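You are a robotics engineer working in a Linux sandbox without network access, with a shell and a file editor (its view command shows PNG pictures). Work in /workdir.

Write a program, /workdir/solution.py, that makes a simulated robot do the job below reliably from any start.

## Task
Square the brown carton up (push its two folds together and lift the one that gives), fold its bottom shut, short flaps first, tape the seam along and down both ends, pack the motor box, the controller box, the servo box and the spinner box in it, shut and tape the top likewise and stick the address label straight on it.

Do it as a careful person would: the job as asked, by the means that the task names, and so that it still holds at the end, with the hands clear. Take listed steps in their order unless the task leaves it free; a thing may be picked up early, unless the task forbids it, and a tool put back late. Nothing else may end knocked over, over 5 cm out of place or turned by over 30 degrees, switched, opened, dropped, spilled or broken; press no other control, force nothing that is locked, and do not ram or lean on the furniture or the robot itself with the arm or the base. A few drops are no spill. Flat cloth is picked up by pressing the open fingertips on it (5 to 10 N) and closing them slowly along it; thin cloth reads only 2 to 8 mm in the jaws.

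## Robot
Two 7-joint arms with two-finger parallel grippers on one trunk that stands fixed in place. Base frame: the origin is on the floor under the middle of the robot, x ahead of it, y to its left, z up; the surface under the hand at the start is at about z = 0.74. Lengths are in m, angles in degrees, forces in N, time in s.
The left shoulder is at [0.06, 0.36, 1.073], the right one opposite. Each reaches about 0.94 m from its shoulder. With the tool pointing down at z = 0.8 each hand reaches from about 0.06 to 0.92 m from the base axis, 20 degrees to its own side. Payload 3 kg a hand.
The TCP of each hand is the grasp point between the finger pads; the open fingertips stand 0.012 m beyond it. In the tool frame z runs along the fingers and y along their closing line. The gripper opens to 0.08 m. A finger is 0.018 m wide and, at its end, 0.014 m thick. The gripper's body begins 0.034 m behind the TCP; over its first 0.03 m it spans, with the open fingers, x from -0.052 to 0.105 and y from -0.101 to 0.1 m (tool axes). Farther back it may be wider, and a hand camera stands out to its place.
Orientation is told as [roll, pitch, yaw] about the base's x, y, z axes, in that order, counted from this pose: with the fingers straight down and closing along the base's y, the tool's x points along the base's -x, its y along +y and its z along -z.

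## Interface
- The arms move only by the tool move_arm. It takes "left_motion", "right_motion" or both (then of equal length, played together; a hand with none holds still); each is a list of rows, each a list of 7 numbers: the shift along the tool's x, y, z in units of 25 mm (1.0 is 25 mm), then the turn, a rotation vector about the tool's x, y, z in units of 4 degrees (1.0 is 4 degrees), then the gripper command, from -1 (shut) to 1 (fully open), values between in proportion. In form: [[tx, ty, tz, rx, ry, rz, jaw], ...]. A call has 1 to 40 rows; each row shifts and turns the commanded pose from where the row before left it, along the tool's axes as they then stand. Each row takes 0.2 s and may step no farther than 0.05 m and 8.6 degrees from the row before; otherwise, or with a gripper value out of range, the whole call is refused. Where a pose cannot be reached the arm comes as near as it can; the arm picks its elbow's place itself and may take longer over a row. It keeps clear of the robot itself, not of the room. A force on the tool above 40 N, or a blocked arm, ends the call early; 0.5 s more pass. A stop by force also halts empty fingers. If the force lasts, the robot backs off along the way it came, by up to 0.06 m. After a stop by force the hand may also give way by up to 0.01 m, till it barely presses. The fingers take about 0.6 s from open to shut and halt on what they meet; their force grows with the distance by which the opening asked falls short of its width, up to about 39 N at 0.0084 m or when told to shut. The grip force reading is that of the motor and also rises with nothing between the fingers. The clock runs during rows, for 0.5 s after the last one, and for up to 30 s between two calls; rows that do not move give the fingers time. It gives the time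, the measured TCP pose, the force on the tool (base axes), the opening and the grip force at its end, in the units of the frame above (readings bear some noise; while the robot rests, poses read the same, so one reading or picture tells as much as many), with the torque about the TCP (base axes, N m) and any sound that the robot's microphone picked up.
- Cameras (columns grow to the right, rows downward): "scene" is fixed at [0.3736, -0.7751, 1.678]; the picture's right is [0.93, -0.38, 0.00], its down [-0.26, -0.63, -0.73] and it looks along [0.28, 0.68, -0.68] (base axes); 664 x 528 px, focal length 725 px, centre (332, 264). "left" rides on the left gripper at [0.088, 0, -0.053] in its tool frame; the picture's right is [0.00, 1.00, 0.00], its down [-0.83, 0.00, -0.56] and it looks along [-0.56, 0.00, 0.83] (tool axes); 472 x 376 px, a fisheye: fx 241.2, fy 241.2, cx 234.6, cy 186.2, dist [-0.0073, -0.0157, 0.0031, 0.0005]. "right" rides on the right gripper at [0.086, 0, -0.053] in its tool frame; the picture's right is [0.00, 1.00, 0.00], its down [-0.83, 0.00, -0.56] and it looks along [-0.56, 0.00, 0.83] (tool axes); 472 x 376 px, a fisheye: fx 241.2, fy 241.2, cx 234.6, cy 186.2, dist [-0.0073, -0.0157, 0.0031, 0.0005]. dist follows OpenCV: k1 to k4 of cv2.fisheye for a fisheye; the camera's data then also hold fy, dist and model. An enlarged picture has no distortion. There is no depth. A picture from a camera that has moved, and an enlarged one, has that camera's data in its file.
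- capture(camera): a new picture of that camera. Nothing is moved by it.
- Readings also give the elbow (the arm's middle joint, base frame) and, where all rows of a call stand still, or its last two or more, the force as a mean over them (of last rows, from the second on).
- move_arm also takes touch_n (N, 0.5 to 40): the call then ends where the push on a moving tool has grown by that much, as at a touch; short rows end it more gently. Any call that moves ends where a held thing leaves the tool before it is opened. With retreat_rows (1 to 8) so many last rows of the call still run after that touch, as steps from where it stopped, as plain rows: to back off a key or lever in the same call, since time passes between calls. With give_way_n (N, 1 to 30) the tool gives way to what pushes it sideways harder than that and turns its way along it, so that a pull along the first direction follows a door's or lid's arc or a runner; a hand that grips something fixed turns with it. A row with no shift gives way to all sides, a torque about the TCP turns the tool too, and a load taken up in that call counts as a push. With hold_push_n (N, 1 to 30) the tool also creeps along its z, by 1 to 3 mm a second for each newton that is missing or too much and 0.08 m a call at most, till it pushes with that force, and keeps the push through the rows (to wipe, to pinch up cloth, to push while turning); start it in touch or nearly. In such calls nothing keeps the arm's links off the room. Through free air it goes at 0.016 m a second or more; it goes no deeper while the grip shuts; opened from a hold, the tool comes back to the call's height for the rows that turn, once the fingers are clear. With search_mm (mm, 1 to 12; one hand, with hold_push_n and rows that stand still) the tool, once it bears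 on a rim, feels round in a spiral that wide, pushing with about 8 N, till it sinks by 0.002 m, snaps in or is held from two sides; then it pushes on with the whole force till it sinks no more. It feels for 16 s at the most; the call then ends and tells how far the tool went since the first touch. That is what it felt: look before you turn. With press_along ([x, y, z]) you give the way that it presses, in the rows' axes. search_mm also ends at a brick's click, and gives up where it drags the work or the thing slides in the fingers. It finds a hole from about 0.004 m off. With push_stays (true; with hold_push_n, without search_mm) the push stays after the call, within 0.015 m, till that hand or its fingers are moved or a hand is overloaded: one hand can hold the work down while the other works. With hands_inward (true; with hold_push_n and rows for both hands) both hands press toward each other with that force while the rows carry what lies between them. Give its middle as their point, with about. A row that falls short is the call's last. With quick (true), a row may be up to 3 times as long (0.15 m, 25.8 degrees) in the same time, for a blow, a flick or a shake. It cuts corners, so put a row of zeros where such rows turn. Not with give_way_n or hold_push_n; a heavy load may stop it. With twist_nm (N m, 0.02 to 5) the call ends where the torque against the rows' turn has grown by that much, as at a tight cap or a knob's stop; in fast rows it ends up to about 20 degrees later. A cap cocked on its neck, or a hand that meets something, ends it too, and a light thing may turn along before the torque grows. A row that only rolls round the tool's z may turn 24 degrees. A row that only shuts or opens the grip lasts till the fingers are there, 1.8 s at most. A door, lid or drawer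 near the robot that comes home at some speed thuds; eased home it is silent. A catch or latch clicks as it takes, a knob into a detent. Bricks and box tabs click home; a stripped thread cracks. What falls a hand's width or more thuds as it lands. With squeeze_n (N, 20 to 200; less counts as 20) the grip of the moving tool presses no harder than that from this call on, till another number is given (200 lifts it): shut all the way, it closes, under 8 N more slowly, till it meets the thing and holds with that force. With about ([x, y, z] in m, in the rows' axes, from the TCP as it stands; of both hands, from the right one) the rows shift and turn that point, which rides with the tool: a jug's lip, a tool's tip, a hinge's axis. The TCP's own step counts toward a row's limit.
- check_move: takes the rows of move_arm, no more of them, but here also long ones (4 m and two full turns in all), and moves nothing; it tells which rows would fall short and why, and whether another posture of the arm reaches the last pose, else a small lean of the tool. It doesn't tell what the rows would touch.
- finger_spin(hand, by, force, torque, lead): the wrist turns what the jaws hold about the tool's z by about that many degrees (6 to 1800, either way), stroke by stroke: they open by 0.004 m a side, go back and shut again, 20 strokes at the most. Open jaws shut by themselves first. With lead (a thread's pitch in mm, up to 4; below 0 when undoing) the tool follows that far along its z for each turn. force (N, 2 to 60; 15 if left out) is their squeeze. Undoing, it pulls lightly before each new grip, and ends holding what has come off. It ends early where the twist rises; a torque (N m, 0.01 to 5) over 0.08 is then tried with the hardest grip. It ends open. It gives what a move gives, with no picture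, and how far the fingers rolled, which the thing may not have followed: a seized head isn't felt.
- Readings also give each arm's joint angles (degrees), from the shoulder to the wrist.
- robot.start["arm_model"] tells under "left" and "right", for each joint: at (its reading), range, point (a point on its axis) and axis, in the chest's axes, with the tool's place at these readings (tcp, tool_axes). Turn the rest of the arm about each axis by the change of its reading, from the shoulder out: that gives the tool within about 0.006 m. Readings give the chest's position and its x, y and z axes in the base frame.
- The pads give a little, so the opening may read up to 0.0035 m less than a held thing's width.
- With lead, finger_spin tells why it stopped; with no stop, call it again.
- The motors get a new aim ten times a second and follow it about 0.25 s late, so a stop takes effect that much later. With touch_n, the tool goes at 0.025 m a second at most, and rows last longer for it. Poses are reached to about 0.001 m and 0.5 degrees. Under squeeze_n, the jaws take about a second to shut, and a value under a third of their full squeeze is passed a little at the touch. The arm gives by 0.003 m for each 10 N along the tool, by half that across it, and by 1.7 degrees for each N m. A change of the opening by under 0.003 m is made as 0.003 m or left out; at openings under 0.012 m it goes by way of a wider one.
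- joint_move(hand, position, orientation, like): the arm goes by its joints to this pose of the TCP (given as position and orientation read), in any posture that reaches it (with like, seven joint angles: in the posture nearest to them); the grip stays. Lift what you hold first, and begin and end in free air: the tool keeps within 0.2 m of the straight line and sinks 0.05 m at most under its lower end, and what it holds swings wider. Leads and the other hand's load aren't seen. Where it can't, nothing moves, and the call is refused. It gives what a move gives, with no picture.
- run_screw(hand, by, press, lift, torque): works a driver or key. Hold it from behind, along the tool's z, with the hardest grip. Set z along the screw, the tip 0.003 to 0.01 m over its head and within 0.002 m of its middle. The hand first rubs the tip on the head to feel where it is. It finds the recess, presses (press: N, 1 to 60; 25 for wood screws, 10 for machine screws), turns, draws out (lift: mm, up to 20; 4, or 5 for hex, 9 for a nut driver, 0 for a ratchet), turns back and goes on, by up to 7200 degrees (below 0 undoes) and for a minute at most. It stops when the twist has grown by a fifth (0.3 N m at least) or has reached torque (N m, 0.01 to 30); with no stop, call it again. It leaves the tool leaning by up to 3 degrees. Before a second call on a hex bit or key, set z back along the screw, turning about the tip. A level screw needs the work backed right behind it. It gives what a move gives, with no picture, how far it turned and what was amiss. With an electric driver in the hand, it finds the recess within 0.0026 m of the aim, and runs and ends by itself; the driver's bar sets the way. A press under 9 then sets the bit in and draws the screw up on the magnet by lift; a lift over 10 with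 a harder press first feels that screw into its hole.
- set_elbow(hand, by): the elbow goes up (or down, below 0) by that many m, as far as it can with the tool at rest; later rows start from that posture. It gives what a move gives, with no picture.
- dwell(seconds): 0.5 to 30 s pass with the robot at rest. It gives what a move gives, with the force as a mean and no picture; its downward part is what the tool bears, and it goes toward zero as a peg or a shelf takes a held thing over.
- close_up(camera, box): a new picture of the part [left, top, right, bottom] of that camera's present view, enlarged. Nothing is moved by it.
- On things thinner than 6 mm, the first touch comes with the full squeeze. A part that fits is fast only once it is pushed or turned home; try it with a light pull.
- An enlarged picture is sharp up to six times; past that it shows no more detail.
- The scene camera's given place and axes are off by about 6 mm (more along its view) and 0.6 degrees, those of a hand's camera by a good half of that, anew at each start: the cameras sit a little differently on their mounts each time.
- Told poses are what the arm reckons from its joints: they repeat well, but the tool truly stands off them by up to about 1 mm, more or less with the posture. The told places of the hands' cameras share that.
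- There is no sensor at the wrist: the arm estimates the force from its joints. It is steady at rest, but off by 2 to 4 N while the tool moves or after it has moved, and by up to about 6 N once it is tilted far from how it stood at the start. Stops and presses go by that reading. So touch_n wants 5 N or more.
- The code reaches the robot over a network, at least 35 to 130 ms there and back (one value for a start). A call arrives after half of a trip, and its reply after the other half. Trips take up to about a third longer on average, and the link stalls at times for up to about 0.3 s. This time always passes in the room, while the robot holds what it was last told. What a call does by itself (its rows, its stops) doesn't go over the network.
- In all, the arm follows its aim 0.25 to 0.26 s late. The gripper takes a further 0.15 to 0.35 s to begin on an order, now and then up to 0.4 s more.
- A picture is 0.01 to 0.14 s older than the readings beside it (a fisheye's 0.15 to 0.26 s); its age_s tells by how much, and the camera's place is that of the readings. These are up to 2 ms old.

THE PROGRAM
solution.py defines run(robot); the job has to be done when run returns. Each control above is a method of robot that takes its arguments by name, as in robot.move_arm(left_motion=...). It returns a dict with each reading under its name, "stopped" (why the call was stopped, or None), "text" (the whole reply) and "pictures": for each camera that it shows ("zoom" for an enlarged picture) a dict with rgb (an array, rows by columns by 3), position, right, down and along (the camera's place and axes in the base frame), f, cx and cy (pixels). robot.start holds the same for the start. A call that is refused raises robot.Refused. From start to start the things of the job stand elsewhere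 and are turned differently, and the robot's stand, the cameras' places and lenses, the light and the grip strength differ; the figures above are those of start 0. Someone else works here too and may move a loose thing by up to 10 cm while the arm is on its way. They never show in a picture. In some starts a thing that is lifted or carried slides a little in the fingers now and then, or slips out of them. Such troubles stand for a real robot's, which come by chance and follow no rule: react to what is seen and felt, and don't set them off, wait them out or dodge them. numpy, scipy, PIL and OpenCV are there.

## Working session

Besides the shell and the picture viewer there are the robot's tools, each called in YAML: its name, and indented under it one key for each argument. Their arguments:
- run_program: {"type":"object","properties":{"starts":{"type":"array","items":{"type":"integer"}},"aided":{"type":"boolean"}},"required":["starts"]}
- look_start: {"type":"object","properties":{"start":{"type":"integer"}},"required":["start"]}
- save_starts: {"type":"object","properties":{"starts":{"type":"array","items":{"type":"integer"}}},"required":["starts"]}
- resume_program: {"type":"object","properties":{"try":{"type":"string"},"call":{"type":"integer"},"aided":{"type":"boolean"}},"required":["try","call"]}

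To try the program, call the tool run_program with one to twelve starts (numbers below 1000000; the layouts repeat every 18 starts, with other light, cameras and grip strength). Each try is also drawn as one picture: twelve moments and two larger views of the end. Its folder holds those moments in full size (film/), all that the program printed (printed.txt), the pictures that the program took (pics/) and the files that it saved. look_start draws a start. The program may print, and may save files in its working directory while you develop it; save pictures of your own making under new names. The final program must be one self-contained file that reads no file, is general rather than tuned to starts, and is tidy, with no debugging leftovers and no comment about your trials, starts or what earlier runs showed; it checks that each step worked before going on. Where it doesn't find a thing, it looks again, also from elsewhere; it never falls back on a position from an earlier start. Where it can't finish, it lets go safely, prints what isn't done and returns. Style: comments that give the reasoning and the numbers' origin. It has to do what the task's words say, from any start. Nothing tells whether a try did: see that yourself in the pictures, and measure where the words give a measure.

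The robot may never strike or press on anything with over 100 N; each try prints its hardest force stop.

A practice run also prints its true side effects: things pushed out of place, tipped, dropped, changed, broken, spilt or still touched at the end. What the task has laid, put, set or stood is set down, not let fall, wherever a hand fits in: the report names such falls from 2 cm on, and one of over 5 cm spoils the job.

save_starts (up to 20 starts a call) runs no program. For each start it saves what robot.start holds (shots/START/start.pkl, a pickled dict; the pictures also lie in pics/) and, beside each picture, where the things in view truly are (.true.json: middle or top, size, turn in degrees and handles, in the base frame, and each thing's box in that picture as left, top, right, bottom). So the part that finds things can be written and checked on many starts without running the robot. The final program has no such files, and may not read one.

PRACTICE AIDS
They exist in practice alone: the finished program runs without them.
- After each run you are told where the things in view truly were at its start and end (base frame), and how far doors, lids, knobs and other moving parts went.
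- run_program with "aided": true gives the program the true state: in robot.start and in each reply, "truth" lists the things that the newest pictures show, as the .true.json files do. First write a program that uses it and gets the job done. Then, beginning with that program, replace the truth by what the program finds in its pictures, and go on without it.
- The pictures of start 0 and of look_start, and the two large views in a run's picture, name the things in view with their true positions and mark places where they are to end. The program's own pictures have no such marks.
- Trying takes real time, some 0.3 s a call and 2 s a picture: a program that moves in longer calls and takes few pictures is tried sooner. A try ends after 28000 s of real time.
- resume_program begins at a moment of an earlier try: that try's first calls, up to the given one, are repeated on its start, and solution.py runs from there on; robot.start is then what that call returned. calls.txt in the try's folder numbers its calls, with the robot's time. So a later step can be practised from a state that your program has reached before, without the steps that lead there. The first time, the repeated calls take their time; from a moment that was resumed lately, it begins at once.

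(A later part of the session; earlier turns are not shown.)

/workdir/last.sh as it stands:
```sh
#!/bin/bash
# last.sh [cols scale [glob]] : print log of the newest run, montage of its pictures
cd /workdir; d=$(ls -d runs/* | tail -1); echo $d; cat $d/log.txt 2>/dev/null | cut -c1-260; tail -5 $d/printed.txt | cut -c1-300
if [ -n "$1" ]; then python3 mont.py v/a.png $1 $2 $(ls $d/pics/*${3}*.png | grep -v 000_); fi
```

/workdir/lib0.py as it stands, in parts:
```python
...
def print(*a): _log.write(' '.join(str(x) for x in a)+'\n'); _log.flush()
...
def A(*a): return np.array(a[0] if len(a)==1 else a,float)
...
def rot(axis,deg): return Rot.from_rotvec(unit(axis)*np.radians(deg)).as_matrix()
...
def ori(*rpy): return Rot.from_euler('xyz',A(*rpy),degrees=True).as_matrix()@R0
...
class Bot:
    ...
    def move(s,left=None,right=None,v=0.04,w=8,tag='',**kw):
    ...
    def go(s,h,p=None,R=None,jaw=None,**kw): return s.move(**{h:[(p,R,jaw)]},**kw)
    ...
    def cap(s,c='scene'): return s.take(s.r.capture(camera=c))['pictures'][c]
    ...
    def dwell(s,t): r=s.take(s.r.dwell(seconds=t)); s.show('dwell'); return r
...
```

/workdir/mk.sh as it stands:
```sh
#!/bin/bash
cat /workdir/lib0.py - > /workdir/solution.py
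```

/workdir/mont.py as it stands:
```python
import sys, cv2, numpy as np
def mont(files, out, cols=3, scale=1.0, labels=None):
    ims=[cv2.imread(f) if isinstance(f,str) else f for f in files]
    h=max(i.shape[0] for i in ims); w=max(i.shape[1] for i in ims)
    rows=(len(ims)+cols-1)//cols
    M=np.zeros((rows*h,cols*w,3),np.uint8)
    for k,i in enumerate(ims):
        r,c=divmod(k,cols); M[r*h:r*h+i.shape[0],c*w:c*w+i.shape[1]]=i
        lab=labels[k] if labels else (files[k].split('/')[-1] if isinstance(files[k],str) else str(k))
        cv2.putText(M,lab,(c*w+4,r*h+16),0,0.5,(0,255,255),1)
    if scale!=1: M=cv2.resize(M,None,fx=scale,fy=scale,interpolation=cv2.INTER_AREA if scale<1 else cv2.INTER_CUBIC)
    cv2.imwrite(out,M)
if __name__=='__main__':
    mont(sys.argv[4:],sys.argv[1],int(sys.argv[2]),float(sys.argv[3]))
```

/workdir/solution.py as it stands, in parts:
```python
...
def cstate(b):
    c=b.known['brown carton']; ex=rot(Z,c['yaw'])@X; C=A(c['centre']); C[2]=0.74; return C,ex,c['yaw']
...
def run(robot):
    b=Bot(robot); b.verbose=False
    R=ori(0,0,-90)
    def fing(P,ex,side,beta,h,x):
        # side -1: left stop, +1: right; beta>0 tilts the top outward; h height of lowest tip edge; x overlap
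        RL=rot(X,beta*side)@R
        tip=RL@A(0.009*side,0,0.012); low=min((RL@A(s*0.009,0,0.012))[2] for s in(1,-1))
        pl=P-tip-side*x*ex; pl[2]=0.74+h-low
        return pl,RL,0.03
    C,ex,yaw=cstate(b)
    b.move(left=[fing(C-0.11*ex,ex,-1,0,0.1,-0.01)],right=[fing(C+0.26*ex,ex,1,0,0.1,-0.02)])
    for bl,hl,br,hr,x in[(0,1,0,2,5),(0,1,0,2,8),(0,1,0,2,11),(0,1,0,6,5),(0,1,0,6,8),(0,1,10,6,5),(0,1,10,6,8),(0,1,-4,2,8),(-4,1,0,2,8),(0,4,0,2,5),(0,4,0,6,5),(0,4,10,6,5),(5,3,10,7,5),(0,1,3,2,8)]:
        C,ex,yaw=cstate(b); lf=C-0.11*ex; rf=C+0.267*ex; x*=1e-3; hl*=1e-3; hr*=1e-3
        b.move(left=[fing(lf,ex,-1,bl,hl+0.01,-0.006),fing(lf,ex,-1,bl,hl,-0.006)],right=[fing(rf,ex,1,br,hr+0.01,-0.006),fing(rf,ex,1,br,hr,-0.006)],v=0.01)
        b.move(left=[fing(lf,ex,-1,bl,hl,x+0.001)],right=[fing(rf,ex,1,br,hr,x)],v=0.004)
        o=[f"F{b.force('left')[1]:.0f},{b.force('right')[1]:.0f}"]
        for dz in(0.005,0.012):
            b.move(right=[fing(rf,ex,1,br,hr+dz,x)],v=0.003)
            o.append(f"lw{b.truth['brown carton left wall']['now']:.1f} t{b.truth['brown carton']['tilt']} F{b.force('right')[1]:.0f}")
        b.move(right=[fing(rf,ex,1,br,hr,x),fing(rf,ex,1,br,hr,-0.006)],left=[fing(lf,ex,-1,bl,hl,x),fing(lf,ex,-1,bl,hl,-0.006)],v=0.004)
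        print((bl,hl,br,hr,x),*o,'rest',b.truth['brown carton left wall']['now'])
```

```bash
cd /workdir; ./last.sh
```

```text
runs/016_start15
(0, 0.001, 0, 0.002, 0.005) F4,-4 lw2.0 t1 F-4 lw2.0 t2 F-5 rest 2.0
(0, 0.001, 0, 0.002, 0.008) F12,-13 lw2.0 t1 F-11 lw2.0 t2 F-12 rest 2.0
(0, 0.001, 0, 0.002, 0.011) F19,-21 lw2.0 t1 F-21 lw2.0 t2 F-17 rest 2.0
(0, 0.001, 0, 0.006, 0.005) F3,-5 lw2.0 t0 F-4 lw2.0 t0 F-2 rest 2.0
(0, 0.001, 0, 0.006, 0.008) F13,-12 lw2.0 t1 F-13 lw2.0 t2 F-14 rest 2.0
(0, 0.001, 10, 0.006, 0.005) F4,-4 lw2.0 t0 F-4 lw2.0 t0 F-1 rest 2.0
(0, 0.001, 10, 0.006, 0.008) F11,-13 lw2.0 t1 F-11 lw2.0 t2 F-11 rest 2.0
(0, 0.001, -4, 0.002, 0.008) F11,-14 lw2.0 t1 F-13 lw2.0 t2 F-13 rest 2.0
(-4, 0.001, 0, 0.002, 0.008) F12,-13 lw2.0 t1 F-11 lw2.1 t2 F-12 rest 2.0
(0, 0.004, 0, 0.002, 0.005) F2,-6 lw2.0 t1 F-3 lw2.0 t2 F-4 rest 2.0
(0, 0.004, 0, 0.006, 0.005) F4,-6 lw2.0 t0 F-4 lw2.0 t0 F-1 rest 2.0
(0, 0.004, 10, 0.006, 0.005) F4,-4 lw2.0 t1 F-3 lw2.0 t2 F-4 rest 2.0
(5, 0.003, 10, 0.007, 0.005) F3,-4 lw2.0 t1 F-4 lw2.1 t2 F-5 rest 2.0
(0, 0.001, 3, 0.002, 0.008) F10,-13 lw2.0 t1 F-12 lw2.0 t2 F-13 rest 2.0
```

```bash
cd /workdir; tail -22 runs/006_start15/log.txt | cut -c1-170;  python3 - <<'E'
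s=open('solution.py').read()
a=s.index("in[(0,1,0,2,5)"); e=s.index("]:",a)
s=s[:a]+"in[(0,1,0,2,12),(0,1,0,2,13.5),(0,1,0,2,15),(0,1,0,6,13),(0,1,10,6,13),(0,1,-4,2,13),(-4,1,0,2,13),(0,4,0,2,13),(0,4,10,6,13),(5,3,10,7,13),(0,1,3,2,13),(0,1,0,8,13),(0,1,0,2,12)"+s[e:]
s=s.replace("C,ex,yaw=cstate(b); lf","lf")
open('solution.py','w').write(s)
E
```

```text
[20] 18.3  | R p[ 0.525  -0.2778  0.7904] e[0.4 0.1 0.6] 0.2d F[ 0.8 -1.4 -1.7] w0.0/26.4 
      kb=0 kt=0 kw=178 fb=0 ft=0 lb=0 lt=0 lw=2 [([0.557, -0.011, 0.742], -97.0, 0)]
[21] 19.3  | R p[ 0.5251 -0.2738  0.8027] e[0.  0.2 0.4] 0.2d F[ 0.7 -1.4 -1.3] w0.0/26.7 
      kb=0 kt=0 kw=178 fb=0 ft=0 lb=0 lt=0 lw=2 [([0.557, -0.011, 0.742], -97.0, 0)]
[22] 20.4  | R p[ 0.5269 -0.2626  0.826 ] e[0.5 0.4 0. ] 0.1d F[ 1.1 -1.5 -0.9] w0.0/26.7 
      kb=0 kt=0 kw=178 fb=0 ft=0 lb=0 lt=0 lw=2 [([0.557, -0.011, 0.742], -97.0, 0)]
[23] 21.6  | R p[ 0.5284 -0.2478  0.8473] e[ 0.1  0.3 -0.1] 0.1d F[ 0.7 -0.1 -0.5] w0.0/26.9 
      kb=0 kt=0 kw=178 fb=0 ft=0 lb=0 lt=0 lw=2 [([0.557, -0.011, 0.742], -97.0, 0)]
[24] 22.8  | R p[ 0.5307 -0.2292  0.8655] e[ 0.2  0.6 -0.4] 0.1d F[ 0.8 -1.9 -1.7] w0.0/27.0 
      kb=0 kt=0 kw=178 fb=0 ft=0 lb=0 lt=0 lw=2 [([0.557, -0.011, 0.742], -97.0, 0)]
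[25] 24.0  | R p[ 0.5335 -0.2082  0.8816] e[0.4 0.3 0.7] 0.1d F[ 0.9 -0.9 -1.8] w0.0/26.7 
      kb=0 kt=0 kw=178 fb=0 ft=0 lb=0 lt=0 lw=2 [([0.557, -0.011, 0.742], -97.0, 0)]
[26] 25.2  | R p[ 0.5358 -0.1846  0.8923] e[-0.2  0.4  0.3] 0.1d F[ 0.1 -1.5 -0.5] w0.0/26.0 
      kb=0 kt=0 kw=178 fb=0 ft=0 lb=0 lt=0 lw=2 [([0.557, -0.011, 0.742], -97.0, 0)]
[27] 26.4  | R p[ 0.5394 -0.1597  0.8987] e[ 0.3  0.3 -0. ] 0.1d F[-0.5 -2.6 -0.7] w0.0/26.3 
      kb=0 kt=0 kw=178 fb=0 ft=0 lb=0 lt=0 lw=2 [([0.557, -0.011, 0.742], -97.0, 0)]
[28] 27.6  | R p[ 0.5421 -0.1339  0.9013] e[-0.2  0.2  0.3] 0.1d F[-0.8 -2.  -0.3] w0.0/26.5 
      kb=0 kt=0 kw=178 fb=0 ft=0 lb=0 lt=0 lw=2 [([0.557, -0.011, 0.742], -97.0, 0)]
[32] 29.6  | R p[ 0.5304 -0.2334  0.9313] e[ 0.3 -0.   0.3] 0.2d F[1.1 1.1 0.3] w0.0/26.6 
      kb=0 kt=0 kw=178 fb=0 ft=0 lb=0 lt=0 lw=2 [([0.557, -0.011, 0.742], -97.0, 0)]
[33] 32.2 dwell | L p[0.5723 0.1112 0.754 ] e[-0.1  0.1  0. ] 0.3d F[-0.6 -0.4  0. ] w0.0/28.4 | R p[ 0.5305 -0.2334  0.9313] e[ 0.4 -0.   0.3] 0.1d F[1.3 1.  0.2] w0.0/2
      kb=0 kt=0 kw=178 fb=0 ft=0 lb=0 lt=0 lw=2 [([0.557, -0.011, 0.742], -97.0, 0)]
```

resume_program:
  try: "011_start15"
  call: 5
  aided: true

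```text
start 15: the program ran to its end; ended at 104 s after 66 calls; force stops 0; side effects: none; picture: runs/017_start15/film.png
truly, at the start (base frame, m): brown carton middle [0.557, -0.014, 0.742], turned -97.0 degrees; motor box middle [0.553, 0.176, 0.759], turned 133.0 degrees; brown carton inside top [0.515, -0.009, 0.818], turned -97.0 degrees; controller box middle [0.615, 0.366, 0.752], turned 172.0 degrees; servo box middle [0.74, 0.17, 0.755], turned 126.0 degrees; spinner box middle [0.753, 0.278, 0.76], turned 90.0 degrees; address label middle [0.868, 0.314, 0.815], turned -92.0 degrees; brown carton back wall middle [0.538, -0.163, 0.751], turned to 178.0 degrees (shut 90.0, open 0.0); brown carton back top flap middle [0.624, -0.174, 0.751], turned to 0.0 degrees (shut 90.0, open 0.0); brown carton back bottom flap middle [0.452, -0.152, 0.751], turned to 0.0 degrees (shut 90.0, open 0.0); brown carton front top flap middle [0.643, -0.025, 0.742], turned to 0.0 degrees (shut 90.0, open 0.0); brown carton left wall middle [0.561, 0.021, 0.748], turned to 2.0 degrees (shut 90.0, open 0.0); brown carton front bottom flap middle [0.471, -0.003, 0.742], turned to 0.0 degrees (shut 90.0, open 0.0); brown carton left top flap middle [0.643, 0.01, 0.748], turned to 0.0 degrees (shut 90.0, open 0.0); brown carton left bottom flap middle [0.48, 0.031, 0.748], turned to 0.0 degrees (shut 90.0, open 0.0); red tape gun middle [0.641, -0.413, 0.769], turned 35.0 degrees
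truly, at the end (base frame, m): brown carton middle [0.465, -0.08, 0.742], turned -90.0 degrees; motor box middle [0.553, 0.176, 0.759], turned 133.0 degrees; brown carton inside top [0.423, -0.08, 0.818], turned -90.0 degrees; controller box middle [0.615, 0.366, 0.752], turned 172.0 degrees; servo box middle [0.74, 0.17, 0.755], turned 126.0 degrees; spinner box middle [0.753, 0.278, 0.76], turned 90.0 degrees; address label middle [0.868, 0.314, 0.815], turned -92.0 degrees; brown carton left wall middle [0.465, -0.045, 0.748], turned to 2.0 degrees (shut 90.0, open 0.0); brown carton left top flap middle [0.547, -0.044, 0.748], turned to 0.0 degrees (shut 90.0, open 0.0); brown carton left bottom flap middle [0.383, -0.045, 0.748], turned to 0.0 degrees (shut 90.0, open 0.0); brown carton back wall middle [0.466, -0.23, 0.751], turned to 178.0 degrees (shut 90.0, open 0.0); brown carton front top flap middle [0.551, -0.079, 0.742], turned to 0.0 degrees (shut 90.0, open 0.0); brown carton back top flap middle [0.552, -0.229, 0.751], turned to 0.0 degrees (shut 90.0, open 0.0); brown carton front bottom flap middle [0.379, -0.08, 0.742], turned to 0.1 degrees (shut 90.0, open 0.0); brown carton back bottom flap middle [0.38, -0.23, 0.751], turned to 0.0 degrees (shut 90.0, open 0.0); red tape gun middle [0.641, -0.413, 0.769], turned 35.0 degrees
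truly, parts that move: brown carton back wall turns from 90 (shut) to 0 (open) degrees: 178 at the start, 173 to 178 on the way, 178 at the end; brown carton back top flap turns from 90 (shut) to 0 (open) degrees: 0 at the start, 0 to 0 on the way, 0 at the end; brown carton back bottom flap turns from 90 (shut) to 0 (open) degrees: 0 at the start, 0 to 0 on the way, 0 at the end; brown carton front top flap turns from 90 (shut) to 0 (open) degrees: 0 at the start, 0 to 0 on the way, 0 at the end; brown carton left wall turns from 90 (shut) to 0 (open) degrees: 2 at the start, 2 to 7 on the way, 2 at the end; brown carton front bottom flap turns from 90 (shut) to 0 (open) degrees: 0 at the start, 0 to 0.1 on the way, 0.1 at the end; brown carton left top flap turns from 90 (shut) to 0 (open) degrees: 0 at the start, 0 to 0 on the way, 0 at the end; brown carton left bottom flap turns from 90 (shut) to 0 (open) degrees: 0 at the start, 0 to 0 on the way, 0 at the end
```

```bash
cd /workdir; ./last.sh
```

```text
runs/017_start15
(0, 0.001, 0, 0.002, 0.012) F22,-22 lw2.0 t1 F-24 lw2.0 t2 F-20 rest 2.0
(0, 0.001, 0, 0.002, 0.0135) F26,-28 lw3.7 t0 F-26 lw6.5 t0 F-23 rest 2.0
(0, 0.001, 0, 0.002, 0.015) F29,-34 lw3.7 t0 F-28 lw6.5 t0 F-30 rest 2.0
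(0, 0.001, 0, 0.006, 0.013000000000000001) F25,-28 lw3.8 t0 F-26 lw6.6 t0 F-24 rest 2.0
(0, 0.001, 10, 0.006, 0.013000000000000001) F24,-28 lw4.4 t0 F-24 lw6.8 t0 F-23 rest 2.0
(0, 0.001, -4, 0.002, 0.013000000000000001) F26,-27 lw3.6 t0 F-27 lw6.5 t0 F-22 rest 2.0
(-4, 0.001, 0, 0.002, 0.013000000000000001) F24,-26 lw2.0 t1 F-27 lw2.0 t2 F-23 rest 2.0
(0, 0.004, 0, 0.002, 0.013000000000000001) F23,-28 lw2.0 t1 F-27 lw2.1 t2 F-24 rest 2.0
(0, 0.004, 10, 0.006, 0.013000000000000001) F23,-25 lw4.3 t0 F-23 lw7.0 t0 F-23 rest 2.0
(5, 0.003, 10, 0.007, 0.013000000000000001) F20,-24 lw4.2 t0 F-22 lw6.9 t0 F-20 rest 2.0
(0, 0.001, 3, 0.002, 0.013000000000000001) F24,-26 lw2.0 t1 F-26 lw2.0 t2 F-22 rest 2.0
(0, 0.001, 0, 0.008, 0.013000000000000001) F23,-26 lw4.0 t0 F-25 lw6.7 t0 F-24 rest 2.0
(0, 0.001, 0, 0.002, 0.012) F21,-22 lw2.0 t1 F-22 lw2.0 t2 F-21 rest 2.0
```

```bash
cd /workdir; ./mk.sh <<'E'
def run(robot):
    b=Bot(robot); b.q=False
    C,ex,yaw=cstate(b)
    lf=C-0.11*ex; B=C+0.11*ex
    R=ori(0,0,-90); w=0.08; g=12
    RR=ori(g,0,0); d=RR[:,2]; o=-RR[:,1]
    def stop(beta,x):
        RL=rot(X,-beta)@R
        tip=RL@A(-0.009,0,0.012); low=RL@A(0.009,0,0.012)
        pl=lf-tip+x*ex; pl[2]=0.7425-low[2]
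        return pl,RL
    def notch(th,de=0,dz=0):
        t=np.radians(th); K=B+0.150*(np.cos(t)*ex+np.sin(t)*Z)+0.007*Z+0.005*ex
        dep=0.005+0.006*min(1,th/40)
        O=K-dep*Z-dep*min(np.tan(np.radians(g)),1/np.tan(t))*ex
        return O-w/2*o-0.012*d+de*ex+dz*Z,RR,w
    b.move(left=[(stop(0,-0.01)[0]+0.1*Z,R,0.03)],right=[notch(2,0.015,0.1)])
    b.move(left=[(stop(0,-0.01)[0]+0.02*Z,)],right=[notch(2,0.015,0.02)])
    b.move(left=[stop(4,-0.005)],right=[notch(2,0.012)],v=0.01)
    b.move(left=[stop(4,0.013)],right=[notch(2,-0.015)],v=0.003)
    for a in (5,8,15,20,30,45,60,70,83):
        relax=0.013*np.clip((a-6)/18,0,1)
        b.move(right=[notch(a,relax-0.015)],left=[stop(np.clip(a-40,4,32),0.013-relax)],v=0.01,w=3)
    b.go('right',b.cmd['right'][0]-0.02*Z,touch_n=6,v=0.01)
    b.go('right',b.cmd['right'][0]-0.003*Z,v=0.002)
    off=b.cmd['right'][0]-notch(83)[0]; print(off)
    b.cap('scene')
    pl,Rl=b.cmd['left']
    b.go('left',pl-0.01*ex+0.01*Z,v=0.005)
    b.go('left',pl-0.1*ex+0.07*Z,ori(0,0,-90)); b.go('left',pl-0.15*ex+0.2*Z,ori(0,0,-90))
    P=lambda th:b.cmd0+0.15*(np.cos(np.radians(th))*ex+np.sin(np.radians(th))*Z)
    b.cmd0=b.cmd['right'][0]-0.15*(np.cos(np.radians(83))*ex+np.sin(np.radians(83))*Z)
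    for a in (90,100,110,120,130,140,130,120,110,100,90):
        b.go('right',P(a)+(0.004*Z if b.n>24 else 0),v=0.01)
        if a==140: b.cap('scene')
    b.go('right',b.cmd['right'][0]+0.05*ex+0.05*Z,v=0.01)
    b.dwell(2); b.cap('scene');b.dwell(20)
E
```

```text
(no output)
```

resume_program:
  try: "011_start15"
  call: 5
  aided: true

```text
start 15: the program ran to its end; ended at 70 s after 35 calls; force stops 0; side effects: none; picture: runs/018_start15/film.png
truly, at the start (base frame, m): brown carton middle [0.557, -0.014, 0.742], turned -97.0 degrees; motor box middle [0.553, 0.176, 0.759], turned 133.0 degrees; brown carton inside top [0.515, -0.009, 0.818], turned -97.0 degrees; controller box middle [0.615, 0.366, 0.752], turned 172.0 degrees; servo box middle [0.74, 0.17, 0.755], turned 126.0 degrees; spinner box middle [0.753, 0.278, 0.76], turned 90.0 degrees; address label middle [0.868, 0.314, 0.815], turned -92.0 degrees; brown carton back wall middle [0.538, -0.163, 0.751], turned to 178.0 degrees (shut 90.0, open 0.0); brown carton back top flap middle [0.624, -0.174, 0.751], turned to 0.0 degrees (shut 90.0, open 0.0); brown carton back bottom flap middle [0.452, -0.152, 0.751], turned to 0.0 degrees (shut 90.0, open 0.0); brown carton front top flap middle [0.643, -0.025, 0.742], turned to 0.0 degrees (shut 90.0, open 0.0); brown carton left wall middle [0.561, 0.021, 0.748], turned to 2.0 degrees (shut 90.0, open 0.0); brown carton front bottom flap middle [0.471, -0.003, 0.742], turned to 0.0 degrees (shut 90.0, open 0.0); brown carton left top flap middle [0.643, 0.01, 0.748], turned to 0.0 degrees (shut 90.0, open 0.0); brown carton left bottom flap middle [0.48, 0.031, 0.748], turned to 0.0 degrees (shut 90.0, open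 0.0); red tape gun middle [0.641, -0.413, 0.769], turned 35.0 degrees
truly, at the end (base frame, m): brown carton middle [0.465, -0.079, 0.742], turned -90.0 degrees; motor box middle [0.553, 0.176, 0.759], turned 133.0 degrees; brown carton inside top [0.422, -0.079, 0.818], turned -90.0 degrees; controller box middle [0.615, 0.366, 0.752], turned 172.0 degrees; servo box middle [0.74, 0.17, 0.755], turned 126.0 degrees; spinner box middle [0.753, 0.278, 0.76], turned 90.0 degrees; address label middle [0.868, 0.314, 0.815], turned -92.0 degrees; brown carton back wall middle [0.464, -0.102, 0.894], turned to 98.9 degrees (shut 90.0, open 0.0); brown carton right wall middle [0.464, -0.202, 0.818], turned to 81.1 degrees (shut 90.0, open 0.0); brown carton back top flap middle [0.551, -0.102, 0.894], turned to 0.0 degrees (shut 90.0, open 0.0); brown carton back bottom flap middle [0.378, -0.101, 0.894], turned to 0.0 degrees (shut 90.0, open 0.0); brown carton right top flap middle [0.546, -0.203, 0.817], turned to -0.0 degrees (shut 90.0, open 0.0); brown carton right bottom flap middle [0.381, -0.202, 0.817], turned to 0.0 degrees (shut 90.0, open 0.0); brown carton left wall middle [0.465, 0.022, 0.818], turned to 81.1 degrees (shut 90.0, open 0.0); brown carton left bottom flap middle [0.383, 0.022, 0.818], turned to 0.0 degrees (shut 90.0, open 0.0); brown carton left top flap middle [0.548, 0.021, 0.818], turned to 0.0 degrees (shut 90.0, open 0.0)
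truly, parts that move: brown carton back wall turns from 90 (shut) to 0 (open) degrees: 178 at the start, 45 to 178 on the way, 98.9 at the end; brown carton back top flap turns from 90 (shut) to 0 (open) degrees: 0 at the start, 0 to 0 on the way, 0 at the end; brown carton back bottom flap turns from 90 (shut) to 0 (open) degrees: 0 at the start, 0 to 0 on the way, 0 at the end; brown carton front top flap turns from 90 (shut) to 0 (open) degrees: 0 at the start, 0 to 0.2 on the way, 0.1 at the end; brown carton left wall turns from 90 (shut) to 0 (open) degrees: 2 at the start, 2 to 135.1 on the way, 81.1 at the end; brown carton front bottom flap turns from 90 (shut) to 0 (open) degrees: 0 at the start, 0 to 0.1 on the way, 0.1 at the end; brown carton left top flap turns from 90 (shut) to 0 (open) degrees: 0 at the start, 0 to 0 on the way, 0 at the end; brown carton left bottom flap turns from 90 (shut) to 0 (open) degrees: 0 at the start, 0 to 0 on the way, 0 at the end
```

```bash
cd /workdir; ./last.sh 3 0.6 | sed 's/kb=0 kt=0 //; s/fb=0 ft=0 lb=0 lt=0//'
```

```text
runs/018_start15
[1] L 464,53,855 e-1,-0,1 F-1,-0,0 w29 R 466,-318,867 e1,0,0 F1,0,-1 w80  | kw=178  lw=2 C465,-76,742 y-90 t0
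[2] L 465,53,774 e0,0,-0 F-0,-1,-1 w29 R 466,-318,786 e1,1,-1 F2,-1,0 w80  | kw=178  lw=2 C465,-76,742 y-90 t0
[3] L 464,49,755 e-1,-0,0 F-1,-1,2 w29 R 467,-315,767 e2,0,0 F1,-1,1 w80  | kw=178  lw=2 C465,-76,742 y-90 t0
[4] L 466,41,756 e1,10,1 F-2,28,6 w29 R 467,-299,767 e2,-11,0 F1,-29,-1 w80  | kw=177  lw=2 C466,-77,742 y-90 t0
[5] L 466,41,756 e1,11,1 F-3,29,7 w29 R 468,-298,776 e2,-11,1 F2,-29,-1 w80  | kw=174  lw=5 C466,-77,742 y-90 t0
[6] L 466,42,756 e1,9,1 F-2,25,6 w29 R 467,-297,783 e2,-9,1 F2,-25,-0 w80  | kw=171  lw=8 C466,-77,742 y-90 t0
[7] L 465,43,755 e0,6,0 F1,15,4 w29 R 467,-294,799 e2,-5,0 F1,-15,-2 w80  | kw=165  lw=14 C466,-76,742 y-90 t0
[8] L 465,43,756 e0,2,0 F-1,7,2 w29 R 467,-292,810 e2,-3,0 F1,-8,-1 w80  | kw=162  lw=17 C466,-76,743 y-90 t1
[9] L 465,46,755 e0,2,0 F-0,4,-1 w29 R 467,-282,833 e2,-2,0 F2,-8,-1 w80  | kw=155  lw=24 C466,-74,744 y-90 t1
[10] L 465,47,755 e0,3,-0 F0,4,-1 w29 R 467,-258,864 e2,-2,2 F2,-8,2 w80  | kw=138  lw=41 C466,-74,742 y-90 t0
[11] L 465,49,757 e-0,3,-0 F-0,4,-1 w29 R 466,-228,889 e2,-2,3 F1,-8,4 w80  | kw=121  lw=58 C466,-74,744 y-90 t1
[12] L 465,50,757 e0,2,-0 F0,5,-1 w29 R 466,-203,902 e2,-2,5 F0,-8,9 w80  | kw=110  lw=69 C466,-74,746 y-90 t2
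[13] L 465,50,758 e-0,2,0 F2,3,-2 w29 R 467,-171,911 e2,-1,6 F-0,-7,12 w80  | kw=96  lw=83 C465,-75,746 y-90 t3
[14] R 466,-170,911 e1,-1,26 F0,-3,2 w80 STOP row 1 (right hand): the force on the tool changed by as much as  | kw=96  lw=83 C465,-74,746 y-90 t2
[15] R 466,-170,912 e0,1,3 F1,-4,9 w80  | kw=96  lw=83 C465,-74,746 y-90 t2
[0.001  0.0009 0.0035]
[17] L 464,60,767 e-1,2,-1 F0,-4,-0 w29  | kw=99  lw=81 rt=0 C465,-74,742 y-90 t0
[18] L 465,150,828 e-0,2,1 F-0,-3,0 w29  | kw=99  lw=81 rt=0 C465,-74,742 y-90 t0
[19] L 464,199,959 e-1,1,1 F0,-0,0 w29  | kw=99  lw=81 rt=0 C465,-74,742 y-90 t0
[20] R 466,-152,914 e0,1,4 F0,-4,8 w80  | kw=92  lw=87 rt=0 C465,-74,742 y-90 t0
[21] R 466,-125,912 e0,1,5 F0,-2,12 w80  | kw=81  lw=98 rt=0 C465,-74,742 y-90 t0
[22] R 466,-98,907 e0,2,7 F0,1,13 w79  | kw=71  lw=108 rt=0 C465,-74,742 y-90 t0
[23] R 466,-74,896 e0,3,6 F-0,3,12 w79  | kw=60  lw=119 rt=0 C465,-74,742 y-90 t0
[24] R 465,-54,876 e-1,1,2 F1,-2,1 w80  | kw=46  lw=133 rt=0 C464,-83,742 y-90 t0
[25] R 468,-39,871 e2,-2,15 F-3,-10,29 w80  | kw=45  lw=135 rt=0 C466,-72,742 y-90 t0
[27] R 465,-54,880 e-1,1,1 F1,1,-1 w80  | kw=49  lw=131 rt=0 C464,-79,742 y-90 t0
[28] R 465,-76,895 e-1,1,2 F2,0,-1 w80  | kw=59  lw=120 rt=0 C465,-79,742 y-90 t0
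[29] R 465,-100,906 e-1,1,1 F1,1,-1 w80  | kw=69  lw=111 rt=0 C465,-79,742 y-90 t0
[30] R 465,-125,912 e-1,1,1 F1,-1,-0 w80  | kw=78  lw=101 rt=0 C465,-79,742 y-90 t0
[31] R 465,-152,914 e-1,1,1 F-0,0,2 w80  | kw=89  lw=90 rt=0 C465,-79,742 y-90 t0
[32] R 466,-202,962 e-0,0,-1 F0,-0,-2 w80  | kw=98  lw=81 rt=0 C465,-79,742 y-90 t0
[33]dwell L 464,199,958 e-1,1,1 F0,-2,0 w29 R 466,-202,962 e-0,0,-2 F0,-0,-2 w80  | kw=98  lw=81 rt=0 C465,-79,742 y-90 t0
[35]dwell L 464,199,958 e-1,1,1 F0,-2,0 w29 R 466,-202,962 e-0,0,-2 F0,-0,-2 w80  | kw=98 ft=0 lb=0 lt=0 lw=81 rb=0 rt=0 C465,-79,742 y-90 t0
```

```bash
cd /workdir
python3 -c "
import cv2
i=cv2.imread('runs/018_start15/film.png'); print(i.shape); cv2.imwrite('v/a.png',cv2.resize(i,None,fx=0.7,fy=0.7,interpolation=cv2.INTER_AREA))"; tail -3 runs/018_start15/calls.txt
```

```text
(1000, 1280, 3)
38 49.6 s dwell
39 49.7 s capture
40 70.2 s dwell
```

View /workdir/v/a.png

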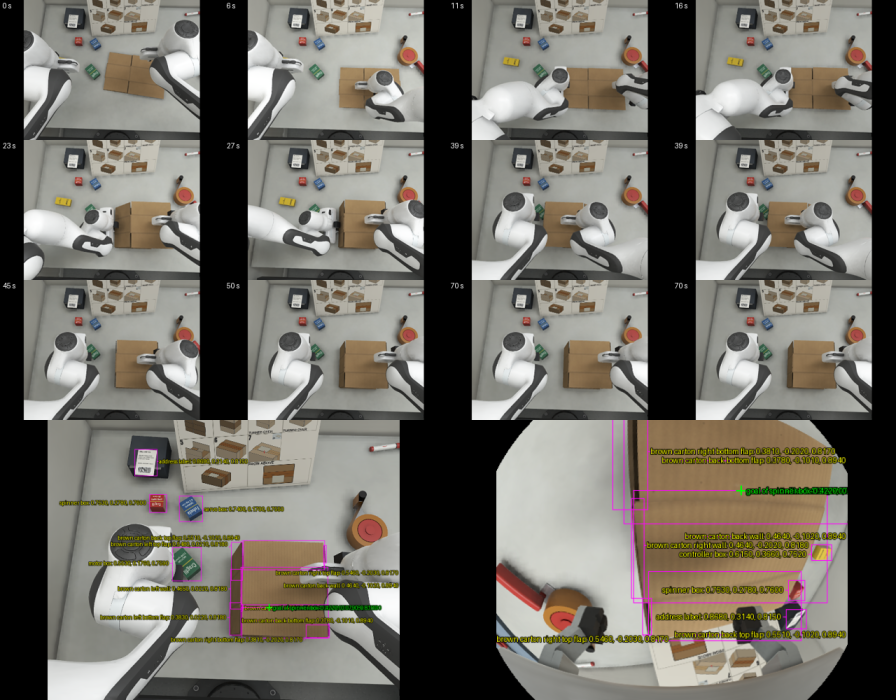

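```bash
cd /workdir; ./mk.sh <<'E'
def run(robot):
    b=Bot(robot); b.q=True
    b.move(right=[(A(0.5,-0.25,1.05),ori(0,0,90)),(A(0.5,-0.2,1.0),ori(0,-35,175))],left=[(A(0.45,0.35,1.1),ori(0,0,0))])
    b.cap('right')
    b.move(right=[(A(0.5,-0.25,1.05),ori(0,0,90)),(A(0.7,-0.45,0.9),ori(0,-45,90))])
    b.cap('right')
    b.move(right=[(A(0.45,-0.45,0.95),ori(0,-50,120))])
    b.cap('right')
    b.move(right=[(A(0.35,-0.45,0.95),ori(0,-70,130))])
    b.cap('right')
E
```

```text
(no output)
```

resume_program:
  try: "018_start15"
  call: 40

```text
start 15: the program ran to its end; ended at 86 s after 8 calls; force stops 0; side effects: none; picture: runs/019_start15/film.png
truly, at the start (base frame, m): brown carton middle [0.557, -0.014, 0.742], turned -97.0 degrees; motor box middle [0.553, 0.176, 0.759], turned 133.0 degrees; brown carton inside top [0.515, -0.009, 0.818], turned -97.0 degrees; controller box middle [0.615, 0.366, 0.752], turned 172.0 degrees; servo box middle [0.74, 0.17, 0.755], turned 126.0 degrees; spinner box middle [0.753, 0.278, 0.76], turned 90.0 degrees; address label middle [0.868, 0.314, 0.815], turned -92.0 degrees; brown carton back wall middle [0.538, -0.163, 0.751], turned to 178.0 degrees (shut 90.0, open 0.0); brown carton back top flap middle [0.624, -0.174, 0.751], turned to 0.0 degrees (shut 90.0, open 0.0); brown carton back bottom flap middle [0.452, -0.152, 0.751], turned to 0.0 degrees (shut 90.0, open 0.0); brown carton front top flap middle [0.643, -0.025, 0.742], turned to 0.0 degrees (shut 90.0, open 0.0); brown carton left wall middle [0.561, 0.021, 0.748], turned to 2.0 degrees (shut 90.0, open 0.0); brown carton front bottom flap middle [0.471, -0.003, 0.742], turned to 0.0 degrees (shut 90.0, open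 0.0); brown carton left top flap middle [0.643, 0.01, 0.748], turned to 0.0 degrees (shut 90.0, open 0.0); brown carton left bottom flap middle [0.48, 0.031, 0.748], turned to 0.0 degrees (shut 90.0, open 0.0); red tape gun middle [0.641, -0.413, 0.769], turned 35.0 degrees
truly, at the end (base frame, m): brown carton middle [0.465, -0.079, 0.742], turned -90.0 degrees; motor box middle [0.553, 0.176, 0.759], turned 133.0 degrees; brown carton inside top [0.422, -0.079, 0.818], turned -90.0 degrees; controller box middle [0.615, 0.366, 0.752], turned 172.0 degrees; servo box middle [0.74, 0.17, 0.755], turned 126.0 degrees; spinner box middle [0.753, 0.278, 0.76], turned 90.0 degrees; address label middle [0.868, 0.314, 0.815], turned -92.0 degrees; brown carton right bottom flap middle [0.381, -0.202, 0.817], turned to 0.0 degrees (shut 90.0, open 0.0); brown carton right wall middle [0.464, -0.202, 0.818], turned to 81.1 degrees (shut 90.0, open 0.0); brown carton right top flap middle [0.546, -0.203, 0.817], turned to -0.0 degrees (shut 90.0, open 0.0); brown carton back bottom flap middle [0.378, -0.101, 0.894], turned to 0.0 degrees (shut 90.0, open 0.0); red tape gun middle [0.641, -0.413, 0.769], turned 35.0 degrees; brown carton back wall middle [0.464, -0.102, 0.894], turned to 98.9 degrees (shut 90.0, open 0.0); brown carton back top flap middle [0.551, -0.102, 0.894], turned to 0.0 degrees (shut 90.0, open 0.0); brown carton front bottom flap middle [0.378, -0.078, 0.742], turned to 0.1 degrees (shut 90.0, open 0.0); brown carton left wall middle [0.465, 0.022, 0.818], turned to 81.1 degrees (shut 90.0, open 0.0)
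truly, parts that move: brown carton back wall turns from 90 (shut) to 0 (open) degrees: 178 at the start, 45 to 178 on the way, 98.9 at the end; brown carton back top flap turns from 90 (shut) to 0 (open) degrees: 0 at the start, 0 to 0 on the way, 0 at the end; brown carton back bottom flap turns from 90 (shut) to 0 (open) degrees: 0 at the start, 0 to 0 on the way, 0 at the end; brown carton front top flap turns from 90 (shut) to 0 (open) degrees: 0 at the start, 0 to 0.2 on the way, 0.1 at the end; brown carton left wall turns from 90 (shut) to 0 (open) degrees: 2 at the start, 2 to 135.1 on the way, 81.1 at the end; brown carton front bottom flap turns from 90 (shut) to 0 (open) degrees: 0 at the start, 0 to 0.1 on the way, 0.1 at the end; brown carton left top flap turns from 90 (shut) to 0 (open) degrees: 0 at the start, 0 to 0 on the way, 0 at the end; brown carton left bottom flap turns from 90 (shut) to 0 (open) degrees: 0 at the start, 0 to 0 on the way, 0 at the end
```

```bash
cd /workdir; ./last.sh 2 1
```

```text
runs/019_start15
[1] L 451,350,1100 e1,0,-0 F1,-1,0 w29 q-29,-32,26,143,15,68,-12 E-2,28,138 R 500,-200,1000 e-0,0,-0 F-1,0,0 w80 q19,11,-4,114,12,89,-164 E20,-32,137  | 
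[3] R 699,-449,901 e-1,1,1 F0,-0,-1 w80 q-10,38,-10,92,50,76,-134 E31,-42,127  | 
[5] R 450,-450,950 e-1,1,1 F0,1,0 w80 q-12,10,-14,127,28,89,-159 E19,-41,137  | 
[7] R 349,-450,950 e-1,1,0 F-1,1,-1 w80 q-16,13,-15,131,20,105,-171 E20,-42,136  | 
```

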